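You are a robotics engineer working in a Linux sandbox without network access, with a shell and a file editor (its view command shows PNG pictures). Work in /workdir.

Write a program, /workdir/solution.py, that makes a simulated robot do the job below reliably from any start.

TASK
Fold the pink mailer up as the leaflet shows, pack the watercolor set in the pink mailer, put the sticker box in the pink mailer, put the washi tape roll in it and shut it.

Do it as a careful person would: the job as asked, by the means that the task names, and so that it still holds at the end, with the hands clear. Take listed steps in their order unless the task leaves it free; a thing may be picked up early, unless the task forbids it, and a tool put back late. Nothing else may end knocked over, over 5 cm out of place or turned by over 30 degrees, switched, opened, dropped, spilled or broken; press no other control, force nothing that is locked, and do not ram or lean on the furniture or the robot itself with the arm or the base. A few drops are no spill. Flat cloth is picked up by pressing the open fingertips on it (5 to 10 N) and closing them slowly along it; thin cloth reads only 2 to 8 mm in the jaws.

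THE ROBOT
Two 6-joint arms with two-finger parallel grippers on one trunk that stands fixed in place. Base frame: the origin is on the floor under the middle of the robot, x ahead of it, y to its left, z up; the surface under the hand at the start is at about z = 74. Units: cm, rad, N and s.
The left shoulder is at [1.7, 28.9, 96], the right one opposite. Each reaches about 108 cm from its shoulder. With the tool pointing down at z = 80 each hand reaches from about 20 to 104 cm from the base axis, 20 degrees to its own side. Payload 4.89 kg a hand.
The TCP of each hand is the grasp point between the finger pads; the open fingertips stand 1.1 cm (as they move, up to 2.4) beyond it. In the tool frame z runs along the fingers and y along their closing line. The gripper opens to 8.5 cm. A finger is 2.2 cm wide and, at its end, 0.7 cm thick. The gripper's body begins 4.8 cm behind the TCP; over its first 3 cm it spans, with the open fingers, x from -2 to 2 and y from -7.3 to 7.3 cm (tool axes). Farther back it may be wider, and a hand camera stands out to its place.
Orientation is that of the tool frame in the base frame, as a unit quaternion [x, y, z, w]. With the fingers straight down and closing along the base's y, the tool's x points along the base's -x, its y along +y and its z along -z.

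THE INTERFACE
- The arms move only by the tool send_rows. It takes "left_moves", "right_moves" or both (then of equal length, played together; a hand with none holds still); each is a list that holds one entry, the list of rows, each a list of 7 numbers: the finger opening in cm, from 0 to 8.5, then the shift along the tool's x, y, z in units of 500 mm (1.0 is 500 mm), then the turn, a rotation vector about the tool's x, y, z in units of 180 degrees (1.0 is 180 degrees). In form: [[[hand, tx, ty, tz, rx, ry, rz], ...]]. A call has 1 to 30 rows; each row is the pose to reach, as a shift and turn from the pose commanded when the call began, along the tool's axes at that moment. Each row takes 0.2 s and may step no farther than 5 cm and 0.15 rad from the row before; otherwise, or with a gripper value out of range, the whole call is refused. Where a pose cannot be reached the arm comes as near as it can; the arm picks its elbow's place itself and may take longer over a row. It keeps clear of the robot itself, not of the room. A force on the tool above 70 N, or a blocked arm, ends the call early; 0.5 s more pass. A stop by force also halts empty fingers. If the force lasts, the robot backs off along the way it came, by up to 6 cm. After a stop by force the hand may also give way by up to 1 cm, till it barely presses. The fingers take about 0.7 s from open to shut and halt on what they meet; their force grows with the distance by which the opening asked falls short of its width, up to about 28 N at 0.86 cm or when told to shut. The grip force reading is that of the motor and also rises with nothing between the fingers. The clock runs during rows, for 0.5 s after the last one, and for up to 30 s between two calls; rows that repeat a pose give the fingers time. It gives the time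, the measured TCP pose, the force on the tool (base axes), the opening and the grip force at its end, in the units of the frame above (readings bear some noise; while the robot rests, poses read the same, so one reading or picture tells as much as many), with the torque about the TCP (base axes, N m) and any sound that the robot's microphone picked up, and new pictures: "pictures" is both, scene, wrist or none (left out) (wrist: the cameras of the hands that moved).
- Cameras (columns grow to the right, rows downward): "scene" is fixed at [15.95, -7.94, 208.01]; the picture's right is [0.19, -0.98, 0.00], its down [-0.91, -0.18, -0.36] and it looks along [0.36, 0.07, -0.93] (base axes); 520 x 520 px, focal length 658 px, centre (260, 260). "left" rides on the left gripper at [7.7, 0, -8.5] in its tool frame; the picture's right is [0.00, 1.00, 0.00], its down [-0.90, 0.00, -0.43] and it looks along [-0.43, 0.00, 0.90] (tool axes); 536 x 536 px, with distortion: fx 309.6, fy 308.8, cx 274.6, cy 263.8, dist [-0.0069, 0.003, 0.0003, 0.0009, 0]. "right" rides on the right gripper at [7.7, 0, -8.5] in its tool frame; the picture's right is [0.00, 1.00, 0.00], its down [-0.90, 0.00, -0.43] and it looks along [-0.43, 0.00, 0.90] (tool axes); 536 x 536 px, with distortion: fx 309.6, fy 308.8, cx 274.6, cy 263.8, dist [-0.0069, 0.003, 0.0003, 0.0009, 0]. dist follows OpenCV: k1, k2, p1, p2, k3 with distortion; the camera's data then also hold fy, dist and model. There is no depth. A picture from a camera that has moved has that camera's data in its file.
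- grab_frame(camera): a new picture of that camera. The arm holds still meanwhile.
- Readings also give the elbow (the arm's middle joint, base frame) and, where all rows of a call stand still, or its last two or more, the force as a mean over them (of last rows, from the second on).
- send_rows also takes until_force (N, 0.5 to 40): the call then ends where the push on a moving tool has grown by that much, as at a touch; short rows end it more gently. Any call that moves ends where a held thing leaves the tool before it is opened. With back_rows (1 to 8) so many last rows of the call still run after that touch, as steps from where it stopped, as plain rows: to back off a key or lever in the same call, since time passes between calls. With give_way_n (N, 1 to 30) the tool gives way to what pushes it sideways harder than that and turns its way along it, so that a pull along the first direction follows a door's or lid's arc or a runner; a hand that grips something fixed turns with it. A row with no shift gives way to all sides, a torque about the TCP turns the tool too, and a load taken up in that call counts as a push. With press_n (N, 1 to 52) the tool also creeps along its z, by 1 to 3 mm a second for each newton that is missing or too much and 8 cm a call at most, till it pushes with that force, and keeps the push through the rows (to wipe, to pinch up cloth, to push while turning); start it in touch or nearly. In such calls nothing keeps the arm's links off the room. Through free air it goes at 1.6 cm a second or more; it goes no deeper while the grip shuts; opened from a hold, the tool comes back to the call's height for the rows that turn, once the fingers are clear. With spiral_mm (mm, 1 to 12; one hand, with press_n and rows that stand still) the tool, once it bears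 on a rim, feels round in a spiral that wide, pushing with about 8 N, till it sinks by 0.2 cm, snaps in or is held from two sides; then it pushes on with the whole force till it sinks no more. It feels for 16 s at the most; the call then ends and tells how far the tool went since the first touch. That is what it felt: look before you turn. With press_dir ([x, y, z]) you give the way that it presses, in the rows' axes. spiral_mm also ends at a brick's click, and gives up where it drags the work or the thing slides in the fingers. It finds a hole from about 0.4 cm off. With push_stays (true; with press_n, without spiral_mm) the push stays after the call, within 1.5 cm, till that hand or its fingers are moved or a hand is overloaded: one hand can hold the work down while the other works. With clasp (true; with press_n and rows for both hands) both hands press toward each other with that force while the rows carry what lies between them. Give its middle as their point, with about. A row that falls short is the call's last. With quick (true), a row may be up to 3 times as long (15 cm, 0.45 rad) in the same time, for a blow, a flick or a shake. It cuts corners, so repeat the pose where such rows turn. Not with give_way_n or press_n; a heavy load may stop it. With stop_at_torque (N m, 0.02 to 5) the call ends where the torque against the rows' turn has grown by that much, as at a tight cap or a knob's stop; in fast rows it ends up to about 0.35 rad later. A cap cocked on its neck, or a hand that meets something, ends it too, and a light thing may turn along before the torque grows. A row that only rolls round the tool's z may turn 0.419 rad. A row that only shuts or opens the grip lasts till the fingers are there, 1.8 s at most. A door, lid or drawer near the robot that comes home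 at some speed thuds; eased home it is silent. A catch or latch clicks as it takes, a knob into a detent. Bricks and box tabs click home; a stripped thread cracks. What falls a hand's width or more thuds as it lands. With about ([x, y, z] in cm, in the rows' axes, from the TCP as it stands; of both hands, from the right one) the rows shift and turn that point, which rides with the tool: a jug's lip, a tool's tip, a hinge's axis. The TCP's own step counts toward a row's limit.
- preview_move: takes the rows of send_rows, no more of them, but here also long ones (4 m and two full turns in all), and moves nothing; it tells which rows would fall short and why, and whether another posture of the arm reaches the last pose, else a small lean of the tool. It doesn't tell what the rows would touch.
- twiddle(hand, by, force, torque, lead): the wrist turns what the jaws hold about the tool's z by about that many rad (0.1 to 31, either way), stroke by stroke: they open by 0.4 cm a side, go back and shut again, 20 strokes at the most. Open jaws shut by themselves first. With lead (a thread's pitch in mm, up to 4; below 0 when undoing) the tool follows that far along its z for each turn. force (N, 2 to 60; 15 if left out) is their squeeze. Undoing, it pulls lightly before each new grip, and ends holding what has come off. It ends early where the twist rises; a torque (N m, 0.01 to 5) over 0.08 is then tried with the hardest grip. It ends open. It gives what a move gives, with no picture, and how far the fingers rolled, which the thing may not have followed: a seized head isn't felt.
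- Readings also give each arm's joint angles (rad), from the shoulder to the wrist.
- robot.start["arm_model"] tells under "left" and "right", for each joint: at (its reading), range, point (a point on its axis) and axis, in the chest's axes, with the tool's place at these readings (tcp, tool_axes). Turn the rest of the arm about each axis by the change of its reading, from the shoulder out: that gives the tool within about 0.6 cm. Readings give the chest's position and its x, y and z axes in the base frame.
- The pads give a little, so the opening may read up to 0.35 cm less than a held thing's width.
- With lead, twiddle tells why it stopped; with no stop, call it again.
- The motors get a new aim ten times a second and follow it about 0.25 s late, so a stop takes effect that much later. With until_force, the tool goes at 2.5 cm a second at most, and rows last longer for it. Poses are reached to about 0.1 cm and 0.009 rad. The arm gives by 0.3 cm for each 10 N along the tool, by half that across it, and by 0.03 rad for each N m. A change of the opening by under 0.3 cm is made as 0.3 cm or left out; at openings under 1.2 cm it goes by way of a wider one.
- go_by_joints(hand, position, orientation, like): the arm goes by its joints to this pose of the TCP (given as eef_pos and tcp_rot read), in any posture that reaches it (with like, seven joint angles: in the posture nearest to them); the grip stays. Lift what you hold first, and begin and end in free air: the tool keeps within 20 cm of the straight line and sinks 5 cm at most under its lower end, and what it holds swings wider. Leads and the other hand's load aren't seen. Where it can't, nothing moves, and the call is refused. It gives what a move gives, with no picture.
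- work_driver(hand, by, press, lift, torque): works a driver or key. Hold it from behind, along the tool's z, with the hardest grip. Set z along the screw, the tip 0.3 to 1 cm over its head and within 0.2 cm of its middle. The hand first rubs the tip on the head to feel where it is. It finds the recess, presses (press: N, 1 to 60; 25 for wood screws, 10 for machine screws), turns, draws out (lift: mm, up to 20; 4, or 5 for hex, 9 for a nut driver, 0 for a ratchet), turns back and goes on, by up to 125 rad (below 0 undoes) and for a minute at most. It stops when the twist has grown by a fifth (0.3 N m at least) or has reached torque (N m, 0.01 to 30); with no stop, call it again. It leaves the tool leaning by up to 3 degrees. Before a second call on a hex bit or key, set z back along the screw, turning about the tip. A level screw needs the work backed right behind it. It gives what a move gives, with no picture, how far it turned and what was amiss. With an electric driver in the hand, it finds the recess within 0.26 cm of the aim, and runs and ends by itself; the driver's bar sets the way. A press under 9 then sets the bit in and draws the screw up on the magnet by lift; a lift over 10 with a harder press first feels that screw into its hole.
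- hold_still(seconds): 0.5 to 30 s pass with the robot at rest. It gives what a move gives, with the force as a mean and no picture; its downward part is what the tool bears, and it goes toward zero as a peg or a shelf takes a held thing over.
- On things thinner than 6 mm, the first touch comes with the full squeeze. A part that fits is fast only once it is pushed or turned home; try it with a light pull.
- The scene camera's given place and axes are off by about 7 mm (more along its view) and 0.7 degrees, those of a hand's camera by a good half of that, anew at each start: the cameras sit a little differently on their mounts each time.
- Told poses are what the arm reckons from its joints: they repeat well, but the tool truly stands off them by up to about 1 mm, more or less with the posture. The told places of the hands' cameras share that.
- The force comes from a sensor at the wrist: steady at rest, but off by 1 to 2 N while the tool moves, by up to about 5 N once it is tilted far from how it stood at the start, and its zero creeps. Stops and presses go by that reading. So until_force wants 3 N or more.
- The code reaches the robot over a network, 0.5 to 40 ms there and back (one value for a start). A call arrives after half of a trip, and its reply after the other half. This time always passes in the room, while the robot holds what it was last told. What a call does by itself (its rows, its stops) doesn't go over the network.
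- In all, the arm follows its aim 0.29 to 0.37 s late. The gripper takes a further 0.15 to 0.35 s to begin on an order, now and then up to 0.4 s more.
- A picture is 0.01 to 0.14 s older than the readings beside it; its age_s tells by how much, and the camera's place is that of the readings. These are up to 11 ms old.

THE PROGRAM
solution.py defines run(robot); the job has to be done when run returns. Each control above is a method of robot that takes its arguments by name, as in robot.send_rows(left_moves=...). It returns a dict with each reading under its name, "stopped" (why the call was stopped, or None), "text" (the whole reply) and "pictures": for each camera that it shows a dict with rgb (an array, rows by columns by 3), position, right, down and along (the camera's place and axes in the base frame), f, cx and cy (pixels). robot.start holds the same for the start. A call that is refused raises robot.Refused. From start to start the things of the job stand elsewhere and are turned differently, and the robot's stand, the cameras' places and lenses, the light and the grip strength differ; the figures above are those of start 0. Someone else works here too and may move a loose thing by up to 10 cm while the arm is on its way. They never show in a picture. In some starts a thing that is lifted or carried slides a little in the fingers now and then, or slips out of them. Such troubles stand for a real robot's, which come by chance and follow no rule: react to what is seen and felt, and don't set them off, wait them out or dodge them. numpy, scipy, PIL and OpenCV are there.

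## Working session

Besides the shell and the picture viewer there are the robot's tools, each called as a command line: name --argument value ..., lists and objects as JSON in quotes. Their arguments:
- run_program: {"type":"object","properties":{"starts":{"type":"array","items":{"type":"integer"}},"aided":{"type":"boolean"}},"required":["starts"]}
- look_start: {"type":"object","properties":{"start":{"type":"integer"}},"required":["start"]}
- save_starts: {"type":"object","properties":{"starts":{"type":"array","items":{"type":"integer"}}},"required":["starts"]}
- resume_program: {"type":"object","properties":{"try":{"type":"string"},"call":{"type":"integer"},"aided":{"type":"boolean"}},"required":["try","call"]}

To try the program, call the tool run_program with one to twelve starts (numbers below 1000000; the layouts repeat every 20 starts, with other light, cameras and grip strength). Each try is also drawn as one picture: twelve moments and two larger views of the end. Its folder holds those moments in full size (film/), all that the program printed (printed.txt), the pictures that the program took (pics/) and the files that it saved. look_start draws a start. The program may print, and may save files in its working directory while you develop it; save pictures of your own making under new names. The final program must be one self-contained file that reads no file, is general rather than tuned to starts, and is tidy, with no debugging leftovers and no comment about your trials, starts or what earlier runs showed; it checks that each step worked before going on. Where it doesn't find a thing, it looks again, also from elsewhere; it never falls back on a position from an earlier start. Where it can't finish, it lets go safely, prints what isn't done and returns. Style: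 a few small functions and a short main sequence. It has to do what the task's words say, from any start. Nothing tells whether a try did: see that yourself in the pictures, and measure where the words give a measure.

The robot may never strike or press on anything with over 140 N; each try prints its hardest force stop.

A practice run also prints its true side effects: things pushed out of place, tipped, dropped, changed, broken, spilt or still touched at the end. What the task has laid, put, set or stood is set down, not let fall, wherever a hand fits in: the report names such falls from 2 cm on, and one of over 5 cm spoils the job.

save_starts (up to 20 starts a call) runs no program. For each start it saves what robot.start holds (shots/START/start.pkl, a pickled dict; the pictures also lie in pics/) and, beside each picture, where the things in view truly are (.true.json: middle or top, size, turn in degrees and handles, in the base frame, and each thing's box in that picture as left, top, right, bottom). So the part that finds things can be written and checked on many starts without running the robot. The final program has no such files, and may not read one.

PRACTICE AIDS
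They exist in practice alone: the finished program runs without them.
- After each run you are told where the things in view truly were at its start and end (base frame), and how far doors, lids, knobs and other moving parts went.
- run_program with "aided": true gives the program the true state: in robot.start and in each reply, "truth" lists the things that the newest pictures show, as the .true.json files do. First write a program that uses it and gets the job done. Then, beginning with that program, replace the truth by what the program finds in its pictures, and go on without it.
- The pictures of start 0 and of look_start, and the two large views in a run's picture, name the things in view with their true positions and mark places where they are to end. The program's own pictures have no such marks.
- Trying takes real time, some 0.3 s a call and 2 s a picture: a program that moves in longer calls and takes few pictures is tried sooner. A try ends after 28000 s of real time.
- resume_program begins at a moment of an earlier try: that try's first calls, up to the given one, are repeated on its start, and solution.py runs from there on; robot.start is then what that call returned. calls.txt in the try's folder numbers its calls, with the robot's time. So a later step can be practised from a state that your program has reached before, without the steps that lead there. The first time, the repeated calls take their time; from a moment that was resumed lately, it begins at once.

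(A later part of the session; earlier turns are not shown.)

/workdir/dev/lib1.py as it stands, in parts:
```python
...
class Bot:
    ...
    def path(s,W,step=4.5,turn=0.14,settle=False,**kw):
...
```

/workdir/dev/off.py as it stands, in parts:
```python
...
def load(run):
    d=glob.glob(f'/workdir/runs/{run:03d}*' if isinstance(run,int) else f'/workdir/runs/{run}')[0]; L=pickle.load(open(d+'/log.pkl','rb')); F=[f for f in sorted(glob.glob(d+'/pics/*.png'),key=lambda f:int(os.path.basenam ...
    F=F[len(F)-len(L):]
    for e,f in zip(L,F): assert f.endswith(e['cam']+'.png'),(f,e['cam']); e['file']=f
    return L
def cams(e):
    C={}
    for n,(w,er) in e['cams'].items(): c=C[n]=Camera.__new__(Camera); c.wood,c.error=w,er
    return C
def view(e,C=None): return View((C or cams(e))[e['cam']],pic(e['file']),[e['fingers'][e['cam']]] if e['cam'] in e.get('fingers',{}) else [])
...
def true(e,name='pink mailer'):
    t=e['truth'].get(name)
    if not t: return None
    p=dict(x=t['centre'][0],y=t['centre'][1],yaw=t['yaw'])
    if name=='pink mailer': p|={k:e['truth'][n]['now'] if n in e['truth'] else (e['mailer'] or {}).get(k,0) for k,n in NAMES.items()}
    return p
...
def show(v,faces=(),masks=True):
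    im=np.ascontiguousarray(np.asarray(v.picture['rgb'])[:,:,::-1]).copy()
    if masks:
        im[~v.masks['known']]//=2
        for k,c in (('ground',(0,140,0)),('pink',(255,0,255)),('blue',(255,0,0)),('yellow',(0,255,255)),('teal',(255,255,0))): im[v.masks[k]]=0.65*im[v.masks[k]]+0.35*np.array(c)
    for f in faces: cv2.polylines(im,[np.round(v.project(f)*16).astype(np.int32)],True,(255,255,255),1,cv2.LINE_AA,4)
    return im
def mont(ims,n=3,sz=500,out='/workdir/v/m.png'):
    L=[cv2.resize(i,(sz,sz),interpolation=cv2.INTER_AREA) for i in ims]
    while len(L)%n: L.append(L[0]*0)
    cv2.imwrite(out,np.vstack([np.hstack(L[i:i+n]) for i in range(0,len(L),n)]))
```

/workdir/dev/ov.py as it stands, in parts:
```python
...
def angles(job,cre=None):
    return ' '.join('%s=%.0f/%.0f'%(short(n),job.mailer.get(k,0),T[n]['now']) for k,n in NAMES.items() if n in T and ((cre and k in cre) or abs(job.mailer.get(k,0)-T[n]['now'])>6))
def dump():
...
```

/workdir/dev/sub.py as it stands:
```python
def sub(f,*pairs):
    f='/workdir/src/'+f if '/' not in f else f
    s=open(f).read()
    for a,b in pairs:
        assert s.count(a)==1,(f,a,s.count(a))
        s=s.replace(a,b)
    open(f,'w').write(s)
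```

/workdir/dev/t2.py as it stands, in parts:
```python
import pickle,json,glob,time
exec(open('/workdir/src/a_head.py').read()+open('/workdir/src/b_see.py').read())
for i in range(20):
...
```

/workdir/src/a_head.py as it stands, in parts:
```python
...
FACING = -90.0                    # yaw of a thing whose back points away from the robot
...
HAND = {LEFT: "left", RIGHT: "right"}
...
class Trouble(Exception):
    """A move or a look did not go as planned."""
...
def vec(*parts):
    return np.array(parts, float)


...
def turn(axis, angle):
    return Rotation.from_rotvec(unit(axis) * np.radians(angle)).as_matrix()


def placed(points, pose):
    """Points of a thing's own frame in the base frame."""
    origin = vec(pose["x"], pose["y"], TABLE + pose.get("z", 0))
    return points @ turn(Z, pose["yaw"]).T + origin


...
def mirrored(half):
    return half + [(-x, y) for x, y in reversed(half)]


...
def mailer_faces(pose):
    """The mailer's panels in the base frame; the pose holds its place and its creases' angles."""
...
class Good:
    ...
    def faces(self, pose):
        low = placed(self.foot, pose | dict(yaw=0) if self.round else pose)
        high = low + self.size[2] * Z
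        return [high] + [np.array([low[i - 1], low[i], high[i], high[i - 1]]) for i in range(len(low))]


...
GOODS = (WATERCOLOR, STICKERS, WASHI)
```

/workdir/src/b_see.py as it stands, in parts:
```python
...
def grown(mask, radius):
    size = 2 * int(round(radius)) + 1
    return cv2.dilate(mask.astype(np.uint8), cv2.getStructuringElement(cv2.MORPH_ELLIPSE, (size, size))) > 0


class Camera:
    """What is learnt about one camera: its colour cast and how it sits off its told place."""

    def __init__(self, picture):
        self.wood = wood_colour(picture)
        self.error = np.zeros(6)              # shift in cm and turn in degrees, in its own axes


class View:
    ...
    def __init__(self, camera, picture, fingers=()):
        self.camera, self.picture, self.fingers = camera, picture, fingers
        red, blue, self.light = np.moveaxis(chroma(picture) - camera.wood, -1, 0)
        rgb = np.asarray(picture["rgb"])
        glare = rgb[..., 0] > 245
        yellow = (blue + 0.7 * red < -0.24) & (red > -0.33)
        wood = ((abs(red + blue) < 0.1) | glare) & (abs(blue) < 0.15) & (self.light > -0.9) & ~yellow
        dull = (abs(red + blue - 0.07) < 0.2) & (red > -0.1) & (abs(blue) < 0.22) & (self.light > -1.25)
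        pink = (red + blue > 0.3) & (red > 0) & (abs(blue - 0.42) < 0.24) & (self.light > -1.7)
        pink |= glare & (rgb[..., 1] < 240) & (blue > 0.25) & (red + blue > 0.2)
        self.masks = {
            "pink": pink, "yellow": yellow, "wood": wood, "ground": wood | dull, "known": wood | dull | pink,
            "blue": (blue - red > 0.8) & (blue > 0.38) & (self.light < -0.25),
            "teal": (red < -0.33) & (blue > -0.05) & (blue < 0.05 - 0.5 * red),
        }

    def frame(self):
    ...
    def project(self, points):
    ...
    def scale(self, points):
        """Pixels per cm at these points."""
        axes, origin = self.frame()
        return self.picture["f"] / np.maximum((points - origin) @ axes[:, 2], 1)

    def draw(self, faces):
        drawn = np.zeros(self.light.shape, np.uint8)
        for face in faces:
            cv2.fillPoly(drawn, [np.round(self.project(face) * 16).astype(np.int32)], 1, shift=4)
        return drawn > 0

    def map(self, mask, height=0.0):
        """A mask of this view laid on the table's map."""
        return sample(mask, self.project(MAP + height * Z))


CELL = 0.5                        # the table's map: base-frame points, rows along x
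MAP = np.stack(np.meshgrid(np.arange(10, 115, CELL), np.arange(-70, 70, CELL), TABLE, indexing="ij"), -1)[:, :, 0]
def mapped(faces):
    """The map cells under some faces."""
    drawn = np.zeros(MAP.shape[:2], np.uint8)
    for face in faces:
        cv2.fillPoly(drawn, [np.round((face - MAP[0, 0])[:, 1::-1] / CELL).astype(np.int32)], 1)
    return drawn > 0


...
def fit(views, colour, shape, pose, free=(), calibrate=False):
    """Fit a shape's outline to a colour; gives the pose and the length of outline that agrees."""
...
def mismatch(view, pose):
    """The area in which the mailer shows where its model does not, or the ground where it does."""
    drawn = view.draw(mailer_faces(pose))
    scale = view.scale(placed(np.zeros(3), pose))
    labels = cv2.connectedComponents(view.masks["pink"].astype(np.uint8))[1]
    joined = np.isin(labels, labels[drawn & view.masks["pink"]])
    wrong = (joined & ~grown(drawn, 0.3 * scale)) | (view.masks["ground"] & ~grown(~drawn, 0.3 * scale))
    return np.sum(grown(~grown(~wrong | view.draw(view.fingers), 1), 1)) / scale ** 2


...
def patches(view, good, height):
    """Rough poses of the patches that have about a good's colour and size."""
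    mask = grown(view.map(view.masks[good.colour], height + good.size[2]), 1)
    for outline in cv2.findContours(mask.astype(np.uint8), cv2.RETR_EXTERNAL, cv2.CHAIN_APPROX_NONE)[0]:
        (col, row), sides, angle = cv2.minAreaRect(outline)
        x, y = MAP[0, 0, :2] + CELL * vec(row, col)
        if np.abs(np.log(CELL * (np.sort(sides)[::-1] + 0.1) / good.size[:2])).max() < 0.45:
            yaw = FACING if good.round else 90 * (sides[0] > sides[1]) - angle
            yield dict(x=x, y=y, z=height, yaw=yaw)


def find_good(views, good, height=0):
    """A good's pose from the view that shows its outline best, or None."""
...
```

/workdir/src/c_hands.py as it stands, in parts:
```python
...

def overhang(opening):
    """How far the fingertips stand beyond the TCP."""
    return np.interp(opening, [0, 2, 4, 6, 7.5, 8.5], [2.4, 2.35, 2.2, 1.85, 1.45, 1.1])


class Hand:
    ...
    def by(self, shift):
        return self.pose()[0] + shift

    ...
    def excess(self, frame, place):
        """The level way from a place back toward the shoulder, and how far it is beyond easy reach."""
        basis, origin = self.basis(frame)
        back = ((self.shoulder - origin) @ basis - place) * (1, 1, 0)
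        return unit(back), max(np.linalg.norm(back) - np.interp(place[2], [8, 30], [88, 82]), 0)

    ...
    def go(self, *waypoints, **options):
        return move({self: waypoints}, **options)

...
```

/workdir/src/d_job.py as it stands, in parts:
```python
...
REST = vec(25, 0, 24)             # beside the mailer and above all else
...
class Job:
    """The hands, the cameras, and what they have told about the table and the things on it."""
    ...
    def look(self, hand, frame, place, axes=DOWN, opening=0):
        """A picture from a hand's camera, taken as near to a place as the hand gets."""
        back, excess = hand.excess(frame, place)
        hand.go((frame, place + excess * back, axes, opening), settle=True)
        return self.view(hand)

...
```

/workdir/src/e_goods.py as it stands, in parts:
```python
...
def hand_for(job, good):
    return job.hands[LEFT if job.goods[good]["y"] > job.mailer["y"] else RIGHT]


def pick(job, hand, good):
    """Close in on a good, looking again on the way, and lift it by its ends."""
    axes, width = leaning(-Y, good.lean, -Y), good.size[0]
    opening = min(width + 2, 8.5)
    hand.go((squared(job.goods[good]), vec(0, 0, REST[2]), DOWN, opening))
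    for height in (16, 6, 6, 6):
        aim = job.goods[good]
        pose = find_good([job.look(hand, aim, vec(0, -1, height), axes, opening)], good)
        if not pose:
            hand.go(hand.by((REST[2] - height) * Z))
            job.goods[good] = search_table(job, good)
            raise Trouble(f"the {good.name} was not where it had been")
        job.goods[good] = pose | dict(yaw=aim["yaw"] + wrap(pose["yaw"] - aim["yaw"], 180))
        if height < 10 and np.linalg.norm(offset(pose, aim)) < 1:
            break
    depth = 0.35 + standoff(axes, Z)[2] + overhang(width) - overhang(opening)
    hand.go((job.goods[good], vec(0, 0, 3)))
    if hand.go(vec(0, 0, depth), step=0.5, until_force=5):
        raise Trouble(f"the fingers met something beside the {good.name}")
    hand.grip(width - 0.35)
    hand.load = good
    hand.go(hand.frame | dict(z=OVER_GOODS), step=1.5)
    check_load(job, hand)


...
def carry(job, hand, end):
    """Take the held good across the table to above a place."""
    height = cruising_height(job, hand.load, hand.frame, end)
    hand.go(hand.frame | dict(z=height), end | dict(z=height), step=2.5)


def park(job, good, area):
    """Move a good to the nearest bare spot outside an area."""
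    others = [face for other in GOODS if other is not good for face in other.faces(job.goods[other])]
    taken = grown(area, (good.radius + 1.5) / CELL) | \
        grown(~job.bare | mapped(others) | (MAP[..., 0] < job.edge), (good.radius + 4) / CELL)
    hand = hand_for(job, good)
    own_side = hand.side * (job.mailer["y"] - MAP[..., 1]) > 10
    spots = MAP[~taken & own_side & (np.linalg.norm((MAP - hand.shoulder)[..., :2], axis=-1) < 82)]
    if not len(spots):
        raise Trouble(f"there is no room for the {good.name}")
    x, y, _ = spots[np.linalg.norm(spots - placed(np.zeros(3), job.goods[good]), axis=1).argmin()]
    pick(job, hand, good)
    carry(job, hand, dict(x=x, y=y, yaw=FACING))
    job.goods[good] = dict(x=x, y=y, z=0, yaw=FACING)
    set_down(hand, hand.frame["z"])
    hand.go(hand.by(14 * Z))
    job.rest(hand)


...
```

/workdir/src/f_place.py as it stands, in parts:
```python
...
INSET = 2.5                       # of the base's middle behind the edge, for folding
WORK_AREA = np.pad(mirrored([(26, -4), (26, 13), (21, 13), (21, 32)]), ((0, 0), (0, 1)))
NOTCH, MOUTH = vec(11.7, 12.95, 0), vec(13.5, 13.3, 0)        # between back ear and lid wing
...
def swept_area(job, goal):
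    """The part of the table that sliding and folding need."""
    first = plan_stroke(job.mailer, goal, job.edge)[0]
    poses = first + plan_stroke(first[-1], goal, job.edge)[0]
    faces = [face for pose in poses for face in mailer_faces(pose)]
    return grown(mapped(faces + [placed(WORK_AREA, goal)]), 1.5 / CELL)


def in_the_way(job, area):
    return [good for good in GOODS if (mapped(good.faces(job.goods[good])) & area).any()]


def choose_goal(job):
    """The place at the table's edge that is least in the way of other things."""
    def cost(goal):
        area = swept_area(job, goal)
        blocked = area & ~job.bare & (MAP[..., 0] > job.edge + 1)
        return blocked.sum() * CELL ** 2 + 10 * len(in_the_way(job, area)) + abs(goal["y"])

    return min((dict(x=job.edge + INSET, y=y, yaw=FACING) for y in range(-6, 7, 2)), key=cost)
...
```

```bash
cd /workdir/dev
cat > tr.py <<'E'
"""tr.py RUN from to: tip pose (frame coords), force per call"""
import sys,pickle,numpy as np,glob
exec(compile(''.join(open(f).read() for f in sorted(glob.glob('/workdir/src/[ac]_*.py'))),'prog','exec'))
np.set_printoptions(precision=1,suppress=True,linewidth=200)
T=pickle.load(open(glob.glob(f'/workdir/runs/{sys.argv[1]}/trace.pkl')[0],'rb'))
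def line(e,n):
    fr=e['frames'][n]; R=Rotation.from_quat(e[n+'_tcp_rot']).as_matrix(); w=e[n+'_grip_width']; B=turn(Z,fr['yaw'])
    tip=(vec(*e[n+'_eef_pos'])+R[:,2]*overhang(w)-placed(np.zeros(3),fr))@B
    return '%s tip%s F%s w%.1f/%.0f'%(n[0],tip,np.round(vec(*e[n+'_force'])@B).astype(int),w,e[n+'_grasp_force'])
if __name__=='__main__':
  for e in T:
    if int(sys.argv[2])<=e['call']<=int(sys.argv[3]):
        print(e['call'],'%.0f'%e['t'],e['where'].split('<')[0],*[line(e,n) for n in ('left','right') if n[0] in e['who'] or len(sys.argv)>4],' '.join('%s=%s'%(k[:7],v) for k,v in e['args'].items() if k in('press_n','until_force','seconds')),(e['stop'] or '')[:60])
E
python3 tr.py 038_start35 41 52; python3 tr.py 038_start35 60 68;  python3 tr.py 038_start35 90 100
python3 - <<'E'
exec(open('off.py').read())
L=load('038_start35'); 
for i,e in enumerate(L): print(i,e['call'],e['cam'],e['where'],e['truth'].get('watercolor set',{}).get('centre'),e['truth'].get('watercolor set',{}).get('yaw'))
for r in ('038_start26','038_start27'):
  print(r,[(e['call'],e['where'][:8]) for e in load(r)][:18])
E
```

```text
41 66 stroke l tip[-13.6 -13.3  14. ] F[0 0 0] w0.0/22 r tip[ 13.7 -13.4  14.1] F[0 0 0] w0.0/22  
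44 67 stroke l tip[-13.5 -13.3   0.5] F[0 0 0] w0.0/22 r tip[ 13.4 -13.4   0.5] F[0 0 0] w0.0/22  
45 69 stroke l tip[-13.5 -13.3  -0. ] F[-1 -1  5] w0.0/22 r tip[ 13.4 -13.4   0. ] F[ 1 -1  6] w0.0/22 press_n=4 
46 70 stroke l tip[-12.2 -13.    0. ] F[0 0 0] w0.0/22 r tip[ 12.2 -13.1   0. ] F[0 0 2] w0.0/22 press_n=4 stopped in row 2 (right hand): the force on the tool passed 
47 71 back_off l tip[-12.2 -13.    0. ] F[0 0 0] w0.0/22  
48 72 back_off l tip[-12.2 -13.    5.9] F[-1  0 -1] w0.0/22  
49 74 back_off l tip[-12.2 -13.   24. ] F[0 0 0] w0.0/22  
50 75 back_off r tip[ 12.2 -13.1   0. ] F[0 0 0] w0.0/22  
51 76 back_off r tip[ 12.2 -13.    6. ] F[0 0 0] w0.0/22  
52 78 back_off r tip[ 12.2 -13.   24. ] F[0 0 0] w0.0/22  
60 94 stroke l tip[-13.5 -13.3  14. ] F[-1  0 -1] w0.0/22 r tip[ 13.5 -13.3  14. ] F[0 0 0] w0.0/22  
63 95 stroke l tip[-13.5 -13.3   0.5] F[0 0 0] w0.0/22 r tip[ 13.5 -13.4   0.5] F[0 0 0] w0.0/22  
64 97 stroke l tip[-13.4 -13.3   0. ] F[ 0 -1  4] w0.0/21 r tip[ 13.5 -13.4   0. ] F[ 0 -1  4] w0.0/22 press_n=4 
65 98 stroke l tip[-11.7 -13.   -0. ] F[-3 -1  4] w0.0/22 r tip[ 11.8 -12.9  -0. ] F[ 2 -1  5] w0.0/21 press_n=4 
66 101 stroke l tip[-11.7 -12.9  -0. ] F[ 1 -2  2] w0.0/21 r tip[ 11.7 -13.    0.3] F[1 2 4] w0.0/17 press_n=4 
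67 102 stroke l tip[-13.4 -13.3  13.9] F[0 0 0] w0.0/22 r tip[ 13.4 -13.3  14. ] F[ 0  0 -1] w0.0/22  
68 106 rest l tip[-24.9  -0.   23.9] F[ 0  1 -1] w0.0/23 r tip[24.9  0.2 23.9] F[0 0 0] w0.0/22  
90 141 pick l tip[0. 0. 1.] F[0 0 0] w8.5/0 until_f=5 
91 142 pick l tip[0.1 0.1 0.6] F[0 1 2] w7.2/18  
92 143 pick l tip[0.1 0.  0.6] F[ 0  0 -1] w7.2/17  
93 145 check_load l tip[0.1 0.  0.6] F[ 0  0 -2] w7.2/18  
95 146 shift l tip[-0.1 -2.5  5.7] F[0 0 0] w6.8/0  stopped in row 6 (left hand): the held thing left the tool; 
96 147 back_off l tip[-0.1 -2.5  5.7] F[0 0 0] w6.8/0  
97 148 back_off l tip[-0.1 -3.8 11.6] F[ 0  1 -1] w6.8/0  
98 150 back_off l tip[-0.1 -3.8 24.1] F[ 0  0 -1] w6.8/0  
99 151 back_off r tip[24.9 -0.4 24. ] F[0 0 0] w0.0/22  
100 152 back_off r tip[25.  -0.5 30. ] F[0 0 0] w0.0/22  
0 3 left survey<MAIN [56.9, 21.4, 74.8] -118.0
1 5 left survey<MAIN [56.9, 21.4, 74.8] -118.0
2 7 left survey<MAIN [56.9, 21.4, 74.8] -118.0
3 10 right survey<MAIN [56.9, 21.4, 74.8] -118.0
4 12 right survey<MAIN [56.9, 21.4, 74.8] -118.0
5 14 right survey<MAIN [56.9, 21.4, 74.8] -118.0
6 16 scene survey<MAIN [56.9, 21.4, 74.8] -118.0
7 18 right see_mailer<slide_to_edge [56.9, 21.4, 74.8] -118.0
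8 22 left pick<park [56.9, 21.4, 74.8] -118.0
9 24 left pick<park [56.9, 21.4, 74.8] -118.0
10 30 left check_load<pick [56.9, 21.4, 77.1] -118.0
11 39 right see_mailer<slide_to_edge [80.6, 25.0, 74.8] -90.0
12 42 left stroke<slide_to_edge [80.6, 25.0, 74.8] -90.0
13 43 right stroke<slide_to_edge [80.6, 25.0, 74.8] -90.0
14 55 right see_mailer<MAIN [80.6, 25.0, 74.8] -90.0
15 58 right see_mailer<slide_to_edge [80.6, 25.0, 74.8] -90.0
16 61 left stroke<slide_to_edge [80.6, 25.0, 74.8] -90.0
17 62 right stroke<slide_to_edge [80.6, 25.0, 74.8] -90.0
18 70 right see_mailer<slide_to_edge [80.6, 25.0, 74.8] -90.0
19 73 left stroke<slide_to_edge [80.6, 25.0, 74.8] -90.0
20 74 right stroke<slide_to_edge [80.6, 25.0, 74.8] -90.0
21 82 right see_mailer<slide_to_edge [80.6, 25.0, 74.8] -90.0
22 86 left pick<shift [80.6, 25.0, 74.8] -90.0
23 88 left pick<shift [80.6, 25.0, 74.8] -90.0
24 94 left check_load<pick [80.5, 24.9, 77.1] -90.0
25 104 right see_mailer<MAIN [80.5, 24.9, 74.8] -88.0
26 108 left pick<shift [80.5, 24.9, 74.8] -88.0
27 110 left pick<shift [80.5, 24.9, 74.8] -88.0
28 116 left check_load<pick [80.5, 24.9, 77.2] -89.0
29 119 left check_load<shift [80.5, 24.9, 77.1] -89.0
038_start26 [(3, 'survey<M'), (5, 'survey<M'), (7, 'survey<M'), (10, 'survey<M'), (12, 'survey<M'), (14, 'survey<M'), (16, 'survey<M'), (18, 'search_t'), (20, 'search_t'), (23, 'search_t'), (26, 'see_mail'), (30, 'pick<par'), (32, 'pick<par'), (38, 'check_lo'), (47, 'see_mail'), (50, 'stroke<s'), (51, 'stroke<s'), (59, 'see_mail')]
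038_start27 [(3, 'survey<M'), (5, 'survey<M'), (7, 'survey<M'), (10, 'survey<M'), (12, 'survey<M'), (14, 'survey<M'), (16, 'survey<M'), (18, 'search_t'), (20, 'search_t'), (23, 'search_t'), (26, 'search_t'), (29, 'search_t'), (32, 'search_t'), (35, 'see_mail'), (38, 'stroke<s'), (39, 'stroke<s'), (47, 'see_mail'), (51, 'pick<shi')]
```

View /workdir/runs/038_start35/film.png

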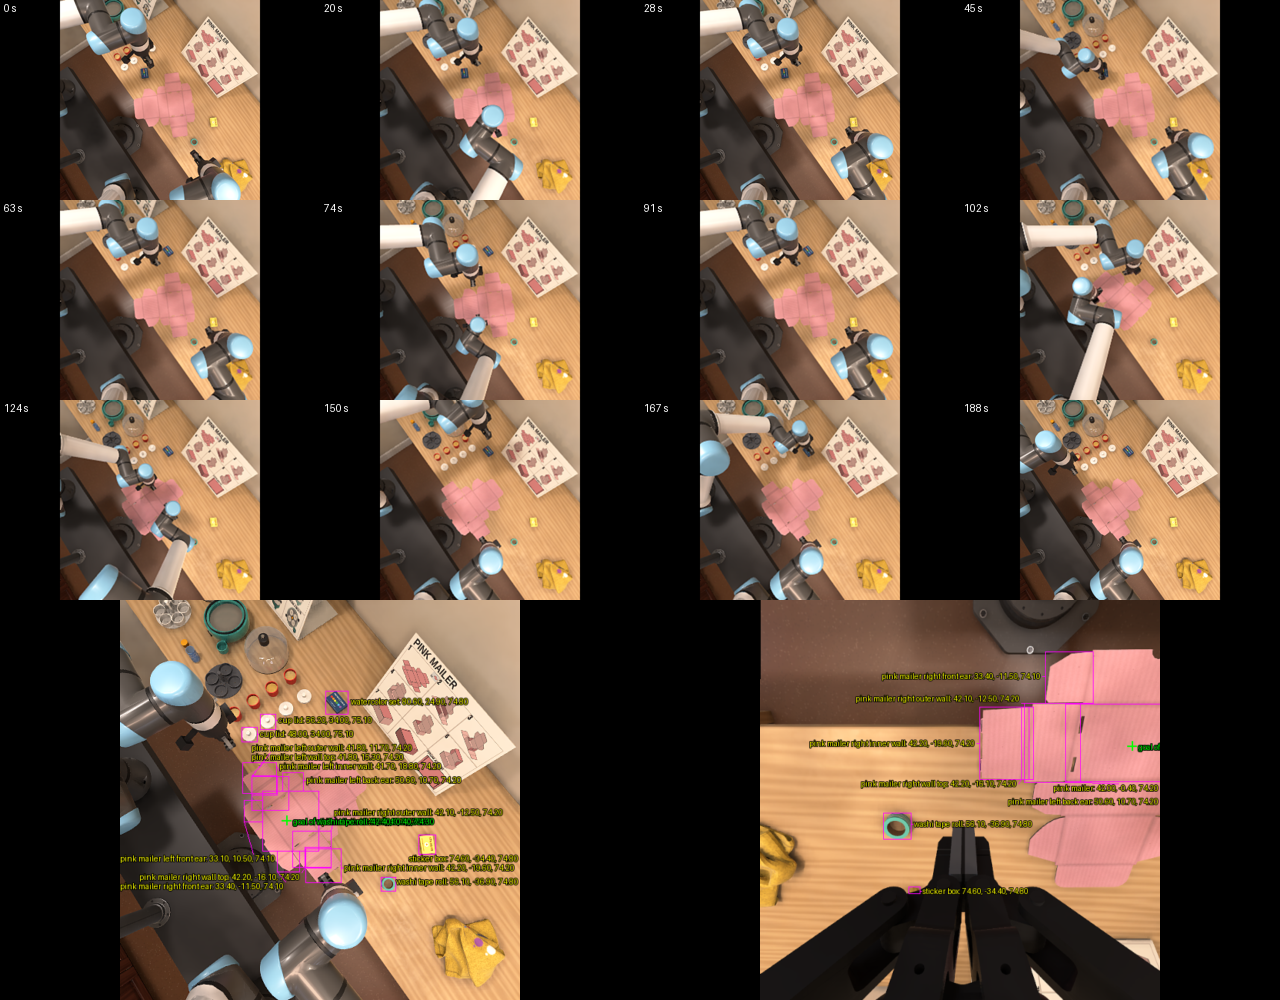

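```bash
cd /workdir/dev; cat >> off.py <<'E'
def state(run,call=None):
    S=pickle.load(open(f'/workdir/runs/{run}/states.pkl','rb')); st=S[call or min(S)]
    job=Job.__new__(Job); job.mailer=st['mailer']; job.edge=st['edge']; job.bare=st['bare']; job.goods={g:st['goods'][g.name] for g in GOODS}
    class H: pass
    job.hands={}
    for s in HAND: h=job.hands[s]=H(); h.side=s; h.shoulder=vec(6,-42*s,0)
    return job
E
python3 - <<'E'
exec(open('off.py').read())
ims=[]
for r in ('038_start25','038_start22','038_start39'):
    job=state(r); g=choose_goal(job); a=swept_area(job,g)
    im=np.zeros(MAP.shape[:2]+(3,),np.uint8); im[job.bare]=(90,120,150); im[a]=im[a]//2+np.array((100,0,100),np.uint8)
    im[mapped(mailer_faces(job.mailer))]=(200,120,255)
    for gd in GOODS: im[mapped(gd.faces(job.goods[gd]))]=(255,255,0)
    for s in HAND:
        dd=np.linalg.norm((MAP-job.hands[s].shoulder)[...,:2],axis=-1); im[abs(dd-88)<0.3]=(0,255,0)
    ims.append(im[::-1,::-1])
for r,i in (('038_start26',0),('038_start26',3),('038_start26',6),('038_start27',0),('038_start27',3),('038_start27',6)):
    L=load(r); C=cams(L[7]); v=view(L[i],C); ims.append(show(v))
    for g in GOODS: print(r,i,g.name[:5],[ '%.0f/%.0f'%(fit([v],g.colour,g.faces,p)[1],g.girth) for p in patches(v,g,0)],end='; ')
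    print()
mont(ims,3,520)
E
```

```text
038_start26 0 water ['18/24']; 038_start26 0 stick []; 038_start26 0 washi []; 
038_start26 3 water []; 038_start26 3 stick ['0/21']; 038_start26 3 washi ['60/13']; 
038_start26 6 water ['23/24']; 038_start26 6 stick []; 038_start26 6 washi []; 
038_start27 0 water ['17/24']; 038_start27 0 stick []; 038_start27 0 washi []; 
038_start27 3 water []; 038_start27 3 stick ['48/21']; 038_start27 3 washi ['45/13']; 
038_start27 6 water ['16/24']; 038_start27 6 stick []; 038_start27 6 washi []; 
```

View /workdir/v/m.png

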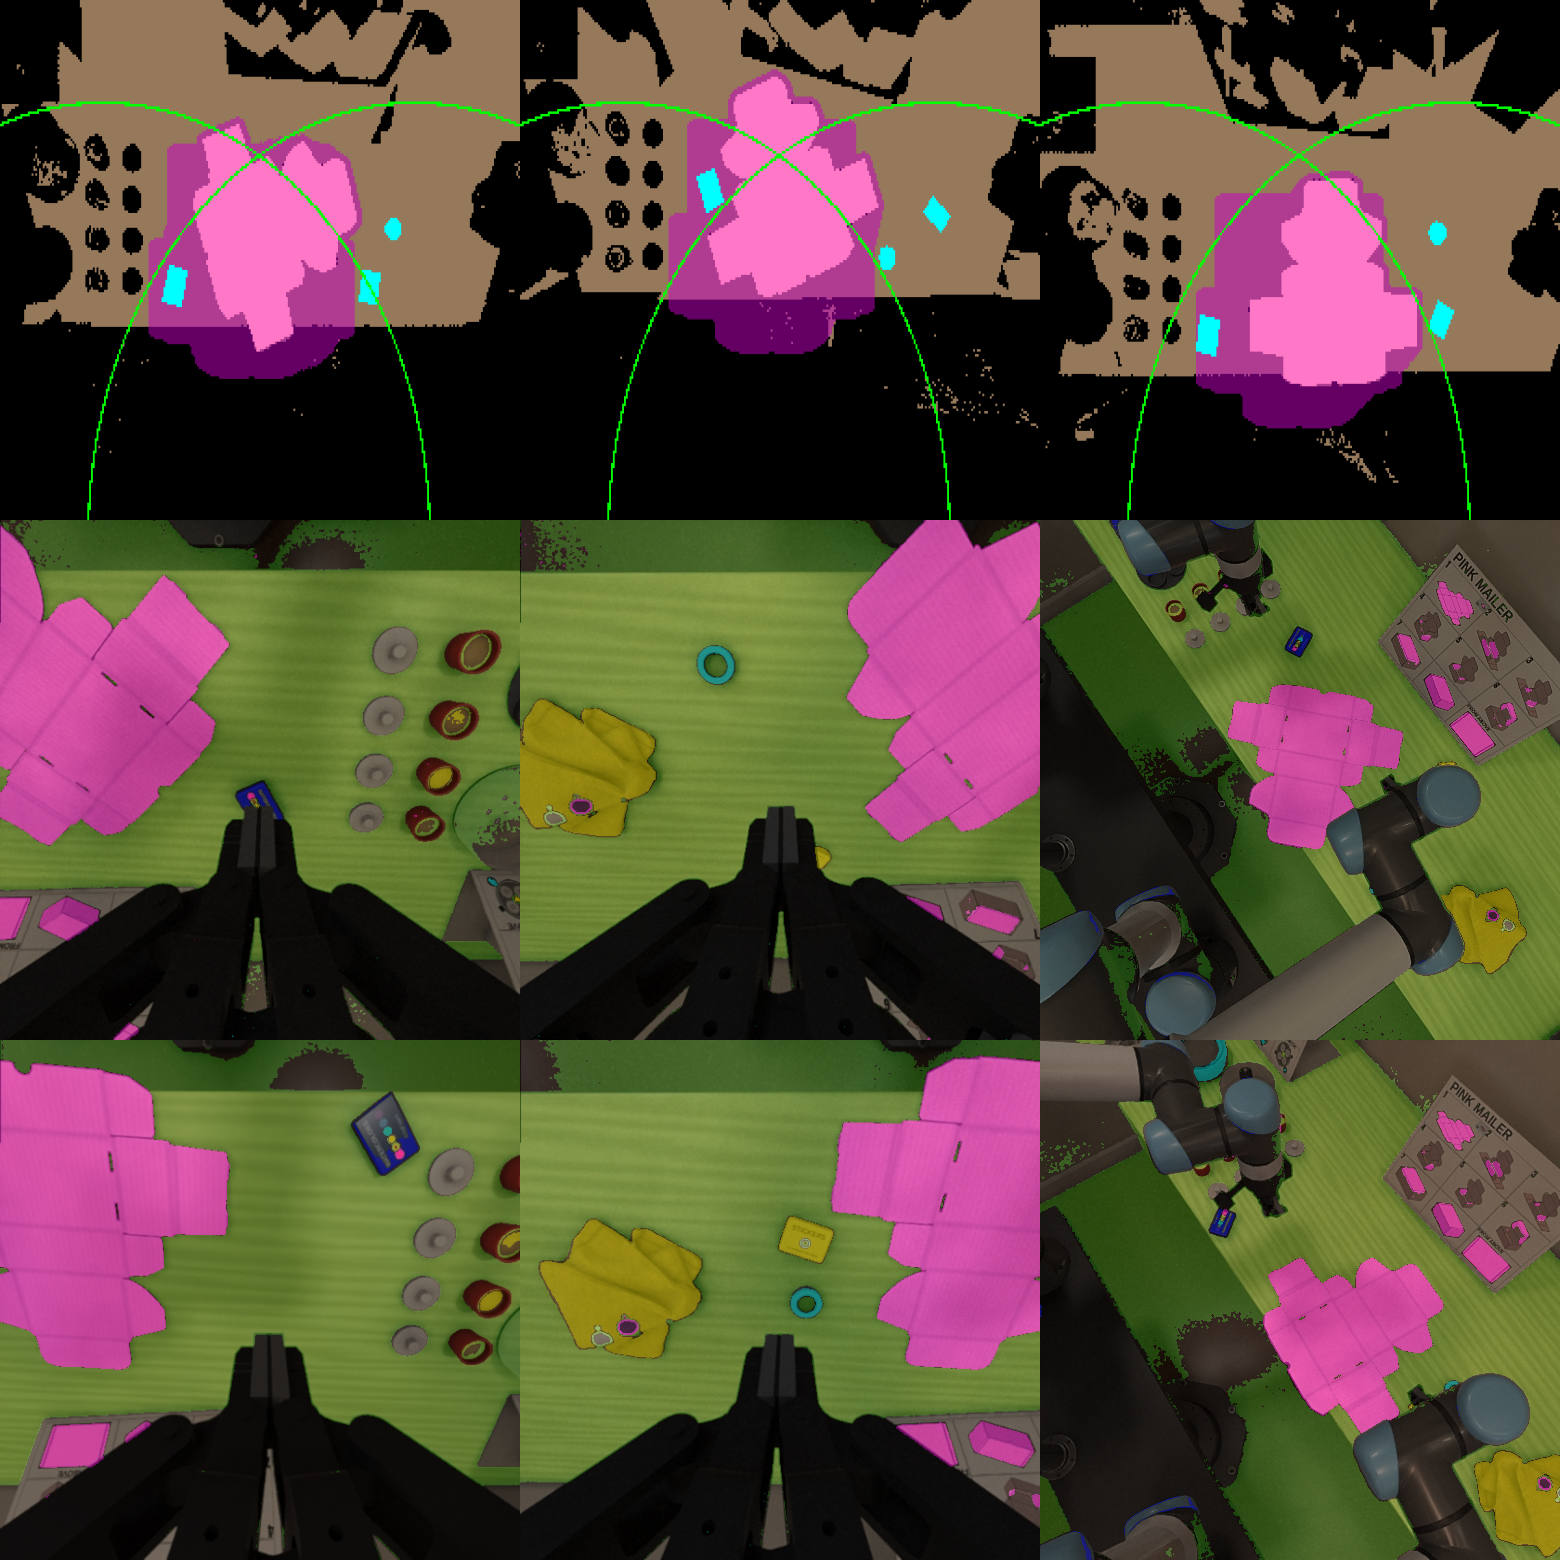

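```bash
cd /workdir/dev; cat > gcheck.py <<'E'
exec(open('off.py').read())
import collections
R=[os.path.basename(p) for pat in sys.argv[1].split(',') for p in sorted(glob.glob(f'/workdir/runs/{pat}*'))]
bad=[]; st=collections.defaultdict(list)
for r in R:
    L=load(r); C=cams(L[-1])
    for i,e in enumerate(L):
        if not (e['where'].startswith(('pick','search','survey'))): continue
        v=view(e,C)
        for g in GOODS:
            t=true(e,g.name)
            if not t: continue
            t['z']=0; dr=v.draw(g.faces(t)); px=v.project(np.vstack(g.faces(t)))
            if px.min()<3 or px.max()>len(dr)-3 or (v.light[dr]<-2.0).mean()>0.5 or (dr&grown(v.draw(v.fingers),12)).any() or px[:,1].max()>350 and e['cam']!='scene': continue
            p=find_good([v],g); ag=fit([v],g.colour,g.faces,t)[1]/g.girth; fill=v.masks[g.colour][dr].mean()
            er=np.hypot(p['x']-t['x'],p['y']-t['y']) if p else None
            st[g.name,e['where'][:4],e['cam']=='scene'].append(er if p else np.nan)
            if e['cam']!='scene' and (not p or er>0.35): bad.append((r,i,g,v,t)); print(r,i,e['where'][:6],g.name[:5],'err',er and round(er,2),'agree %.2f fill %.2f'%(ag,fill))
for k,a in sorted(st.items()): a=np.array(a); print(k,len(a),'missed',np.isnan(a).sum(),'mean %.2f max %.2f'%(np.nanmean(a),np.nanmax(a)))
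ims=[]
for r,i,g,v,t in bad[:12]:
    c=v.project(placed(np.zeros(3),t)).astype(int); s=int(6*v.scale(placed(np.zeros(3),t)))
    for im in (show(v,masks=False),show(v)):
        im=cv2.copyMakeBorder(im,300,300,300,300,0); ims.append(im[c[1]+300-s:c[1]+300+s,c[0]+300-s:c[0]+300+s])
if ims: mont(ims,6,240)
E
python3 gcheck.py 038 2>&1 | grep -v Warn
```

```text
  for k,a in sorted(st.items()): a=np.array(a); print(k,len(a),'missed',np.isnan(a).sum(),'mean %.2f max %.2f'%(np.nanmean(a),np.nanmax(a)))
  for k,a in sorted(st.items()): a=np.array(a); print(k,len(a),'missed',np.isnan(a).sum(),'mean %.2f max %.2f'%(np.nanmean(a),np.nanmax(a)))
038_start22 3 survey stick err 0.4 agree 0.83 fill 0.11
038_start27 0 survey water err None agree 0.57 fill 0.19
('sticker box', 'pick', False) 3 missed 0 mean 0.10 max 0.17
('sticker box', 'sear', False) 2 missed 0 mean 0.04 max 0.07
('sticker box', 'sear', True) 2 missed 2 mean nan max nan
('sticker box', 'surv', False) 10 missed 0 mean 0.14 max 0.40
('sticker box', 'surv', True) 11 missed 2 mean 0.19 max 0.51
('washi tape roll', 'pick', False) 2 missed 0 mean 0.07 max 0.13
('washi tape roll', 'sear', False) 3 missed 0 mean 0.08 max 0.18
('washi tape roll', 'sear', True) 1 missed 1 mean nan max nan
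('washi tape roll', 'surv', False) 10 missed 0 mean 0.09 max 0.13
('washi tape roll', 'surv', True) 10 missed 3 mean 0.11 max 0.16
('watercolor set', 'pick', False) 16 missed 0 mean 0.11 max 0.25
('watercolor set', 'sear', False) 1 missed 0 mean 0.07 max 0.07
('watercolor set', 'sear', True) 2 missed 2 mean nan max nan
('watercolor set', 'surv', False) 13 missed 1 mean 0.12 max 0.20
('watercolor set', 'surv', True) 12 missed 3 mean 0.22 max 0.37
```

View /workdir/v/m.png

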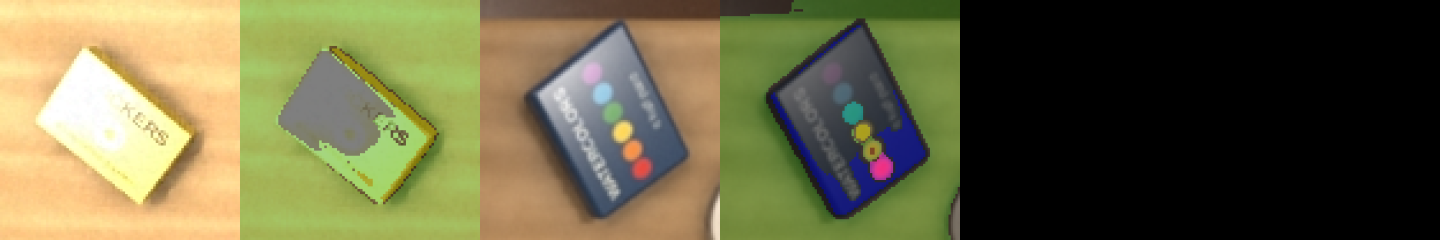

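```bash
cd /workdir/dev; python3 - <<'E'
from sub import sub
sub('b_see.py',
('''class Camera:''','''def joined(mask, seeds):
    """The parts of a mask that hang together with some seeds."""
    labels = cv2.connectedComponents(mask.astype(np.uint8))[1]
    return np.isin(labels, labels[seeds & mask])


class Camera:'''),
('''        self.masks = {
            "pink": pink, "yellow": yellow, "wood": wood, "ground": wood | dull, "known": wood | dull | pink,
            "blue": (blue - red > 0.8) & (blue > 0.38) & (self.light < -0.25),
            "teal": (red < -0.33) & (blue > -0.05) & (blue < 0.05 - 0.5 * red),
        }
''','''        self.pure = {"yellow": yellow, "blue": (blue - red > 0.8) & (blue > 0.38) & (self.light < -0.25),
                     "teal": (red < -0.33) & (blue > -0.05) & (blue < 0.05 - 0.5 * red)}
        shine = {"yellow": rgb[..., 1] > 240, "blue": (blue - red > 0.5) & (red < -0.15) & (self.light > -1.2),
                 "teal": (red < -0.25) & (abs(blue - 0.15) < 0.15) & (self.light > 0)}
        self.masks = {colour: joined(mask | shine[colour], ~grown(~mask, 1)) for colour, mask in self.pure.items()}
        self.masks |= {"pink": pink, "wood": wood, "ground": wood | dull, "known": wood | dull | pink}
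'''),
('''    labels = cv2.connectedComponents(view.masks["pink"].astype(np.uint8))[1]
    joined = np.isin(labels, labels[drawn & view.masks["pink"]])
    wrong = (joined & ~grown(drawn, 0.3 * scale)) | (view.masks["ground"] & ~grown(~drawn, 0.3 * scale))
''','''    wrong = joined(view.masks["pink"], drawn) & ~grown(drawn, 0.3 * scale)
    wrong |= view.masks["ground"] & ~grown(~drawn, 0.3 * scale)
'''),
('''    mask = grown(view.map(view.masks[good.colour], height + good.size[2]), 1)
    for outline in cv2.findContours(mask.astype(np.uint8), cv2.RETR_EXTERNAL, cv2.CHAIN_APPROX_NONE)[0]:
        (col, row), sides, angle = cv2.minAreaRect(outline)
''','''    boxes = set()
    for masks in (view.pure, view.masks):
        mask = grown(view.map(masks[good.colour], height + good.size[2]), 1).astype(np.uint8)
        boxes |= set(map(cv2.minAreaRect, cv2.findContours(mask, cv2.RETR_EXTERNAL, cv2.CHAIN_APPROX_NONE)[0]))
    for (col, row), sides, angle in boxes:
'''))
sub('f_place.py',("mirrored([(26, -4), (26, 13), (21, 13), (21, 32)])","mirrored([(24.5, -4), (24.5, 7), (20, 7), (20, 32)])"))
sub('e_goods.py',
('''        pose = find_good([job.look(hand, aim, vec(0, -1, height), axes, opening)], good)
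''','''        pose = find_good([job.look(hand, aim, vec(0, -1, height), axes, opening)], good) or \\
            find_good([job.look(hand, aim, vec(3, 1, 20), axes, opening)], good)
'''),
("            hand.go(hand.by((REST[2] - height) * Z))\n",""),
('''def park(job, good, area):
    """Move a good to the nearest bare spot outside an area."""
''','''def parking_spot(job, good, area):
    """The bare spot nearest to a good that is outside an area and in its hand's reach, or None."""
'''),
('''    taken = grown(area, (good.radius + 1.5) / CELL) | \\
        grown(~job.bare | mapped(others) | (MAP[..., 0] < job.edge), (good.radius + 4) / CELL)
''','''    taken = grown(area, (good.radius + 1) / CELL) | \\
        grown(~job.bare | mapped(others) | (MAP[..., 0] < job.edge), (good.size[0] / 2 + 3.8) / CELL)
'''),
('''axis=-1) < 82)]
    if not len(spots):
        raise Trouble(f"there is no room for the {good.name}")
    x, y, _ = spots[np.linalg.norm(spots - placed(np.zeros(3), job.goods[good]), axis=1).argmin()]
    pick(job, hand, good)
    carry(job, hand, dict(x=x, y=y, yaw=FACING))
    job.goods[good] = dict(x=x, y=y, z=0, yaw=FACING)
''','''axis=-1) < REACH)]
    if len(spots):
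        x, y, _ = spots[np.linalg.norm(spots - placed(np.zeros(3), job.goods[good]), axis=1).argmin()]
        return dict(x=x, y=y, z=0, yaw=FACING)


def park(job, good, area):
    """Move a good out of an area."""
    hand, spot = hand_for(job, good), parking_spot(job, good, area)
    if not spot:
        raise Trouble(f"there is no room for the {good.name}")
    pick(job, hand, good)
    carry(job, hand, spot)
    job.goods[good] = spot
'''))
sub('c_hands.py',("[8, 30], [88, 82]","[8, 30], [REACH, REACH - 6]"),("def overhang(opening):","REACH = 88                        # level distance from the shoulder, for fingers that point down\n\n\ndef overhang(opening):"))
sub('f_place.py',('''        return blocked.sum() * CELL ** 2 + 10 * len(in_the_way(job, area)) + abs(goal["y"])
''','''        parking = sum(10 if parking_spot(job, good, area) else 1000 for good in in_the_way(job, area))
        return blocked.sum() * CELL ** 2 + parking + abs(goal["y"])
'''))
E
python3 gcheck.py 038,037 2>&1 | grep -v -e Warn -e 'for k'
python3 - <<'E'
exec(open('off.py').read())
ims=[]
for r in sorted(os.path.basename(p) for p in glob.glob('/workdir/runs/03[78]*')):
    job=state(r); t=time.time(); g=choose_goal(job); a=swept_area(job,g); out=[]
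    im=np.zeros(MAP.shape[:2]+(3,),np.uint8); im[job.bare]=(90,120,150); im[a]=im[a]//2+np.array((100,0,100),np.uint8)
    im[mapped(mailer_faces(job.mailer))]=(200,120,255)
    for gd in GOODS: im[mapped(gd.faces(job.goods[gd]))]=(255,255,0)
    for gd in in_the_way(job,a):
        s=parking_spot(job,gd,a); out.append((gd.name[:5],s and (s['x'],s['y'])))
        if s: job.goods[gd]=s; im[mapped(gd.faces(s))]=(0,255,0)
    print(r,'edge %.0f'%job.edge,g['y'],out,'%.1fs'%(time.time()-t), 'left',len(in_the_way(job,a)))
    if out: ims.append(np.pad(im[::-1,::-1],((35,35),(0,0),(0,0))))
mont(ims,4,380)
E
```

```text
('sticker box', 'pick', False) 6 missed 0 mean 0.09 max 0.17
('sticker box', 'sear', False) 2 missed 0 mean 0.04 max 0.07
('sticker box', 'sear', True) 2 missed 2 mean nan max nan
('sticker box', 'surv', False) 11 missed 0 mean 0.12 max 0.25
('sticker box', 'surv', True) 13 missed 2 mean 0.17 max 0.51
('washi tape roll', 'pick', False) 6 missed 0 mean 0.09 max 0.16
('washi tape roll', 'sear', False) 3 missed 0 mean 0.08 max 0.18
('washi tape roll', 'sear', True) 1 missed 1 mean nan max nan
('washi tape roll', 'surv', False) 13 missed 0 mean 0.09 max 0.15
('washi tape roll', 'surv', True) 12 missed 3 mean 0.11 max 0.17
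('watercolor set', 'pick', False) 18 missed 0 mean 0.10 max 0.21
('watercolor set', 'sear', False) 1 missed 0 mean 0.09 max 0.09
('watercolor set', 'sear', True) 2 missed 0 mean 0.30 max 0.41
('watercolor set', 'surv', False) 15 missed 0 mean 0.13 max 0.22
('watercolor set', 'surv', True) 14 missed 2 mean 0.30 max 1.32
037_start28 edge 55 0 [] 0.3s left 0
037_start4 edge 40 0 [('washi', (np.float64(55.5), np.float64(-29.0)))] 0.3s left 0
038_start20 edge 40 0 [] 0.3s left 0
038_start21 edge 50 0 [('stick', (np.float64(57.0), np.float64(-32.0)))] 0.3s left 0
038_start22 edge 55 -4 [('water', (np.float64(76.5), np.float64(23.5))), ('washi', (np.float64(62.5), np.float64(-33.5)))] 0.3s left 0
038_start23 edge 40 -2 [('stick', (np.float64(55.0), np.float64(-28.5))), ('washi', (np.float64(63.5), np.float64(-27.0)))] 0.3s left 0
038_start25 edge 50 0 [('water', (np.float64(89.0), np.float64(25.5)))] 0.3s left 0
038_start26 edge 40 0 [('water', (np.float64(81.5), np.float64(18.0)))] 0.3s left 0
038_start27 edge 45 -2 [] 0.3s left 0
038_start30 edge 50 2 [('water', (np.float64(59.5), np.float64(34.0)))] 0.3s left 0
038_start32 edge 50 2 [] 0.3s left 0
038_start33 edge 50 0 [('stick', (np.float64(57.0), np.float64(-31.0))), ('washi', (np.float64(82.0), np.float64(-25.0)))] 0.3s left 0
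038_start35 edge 40 0 [('water', (np.float64(79.0), np.float64(25.5)))] 0.3s left 0
038_start39 edge 40 -6 [] 0.3s left 0
```

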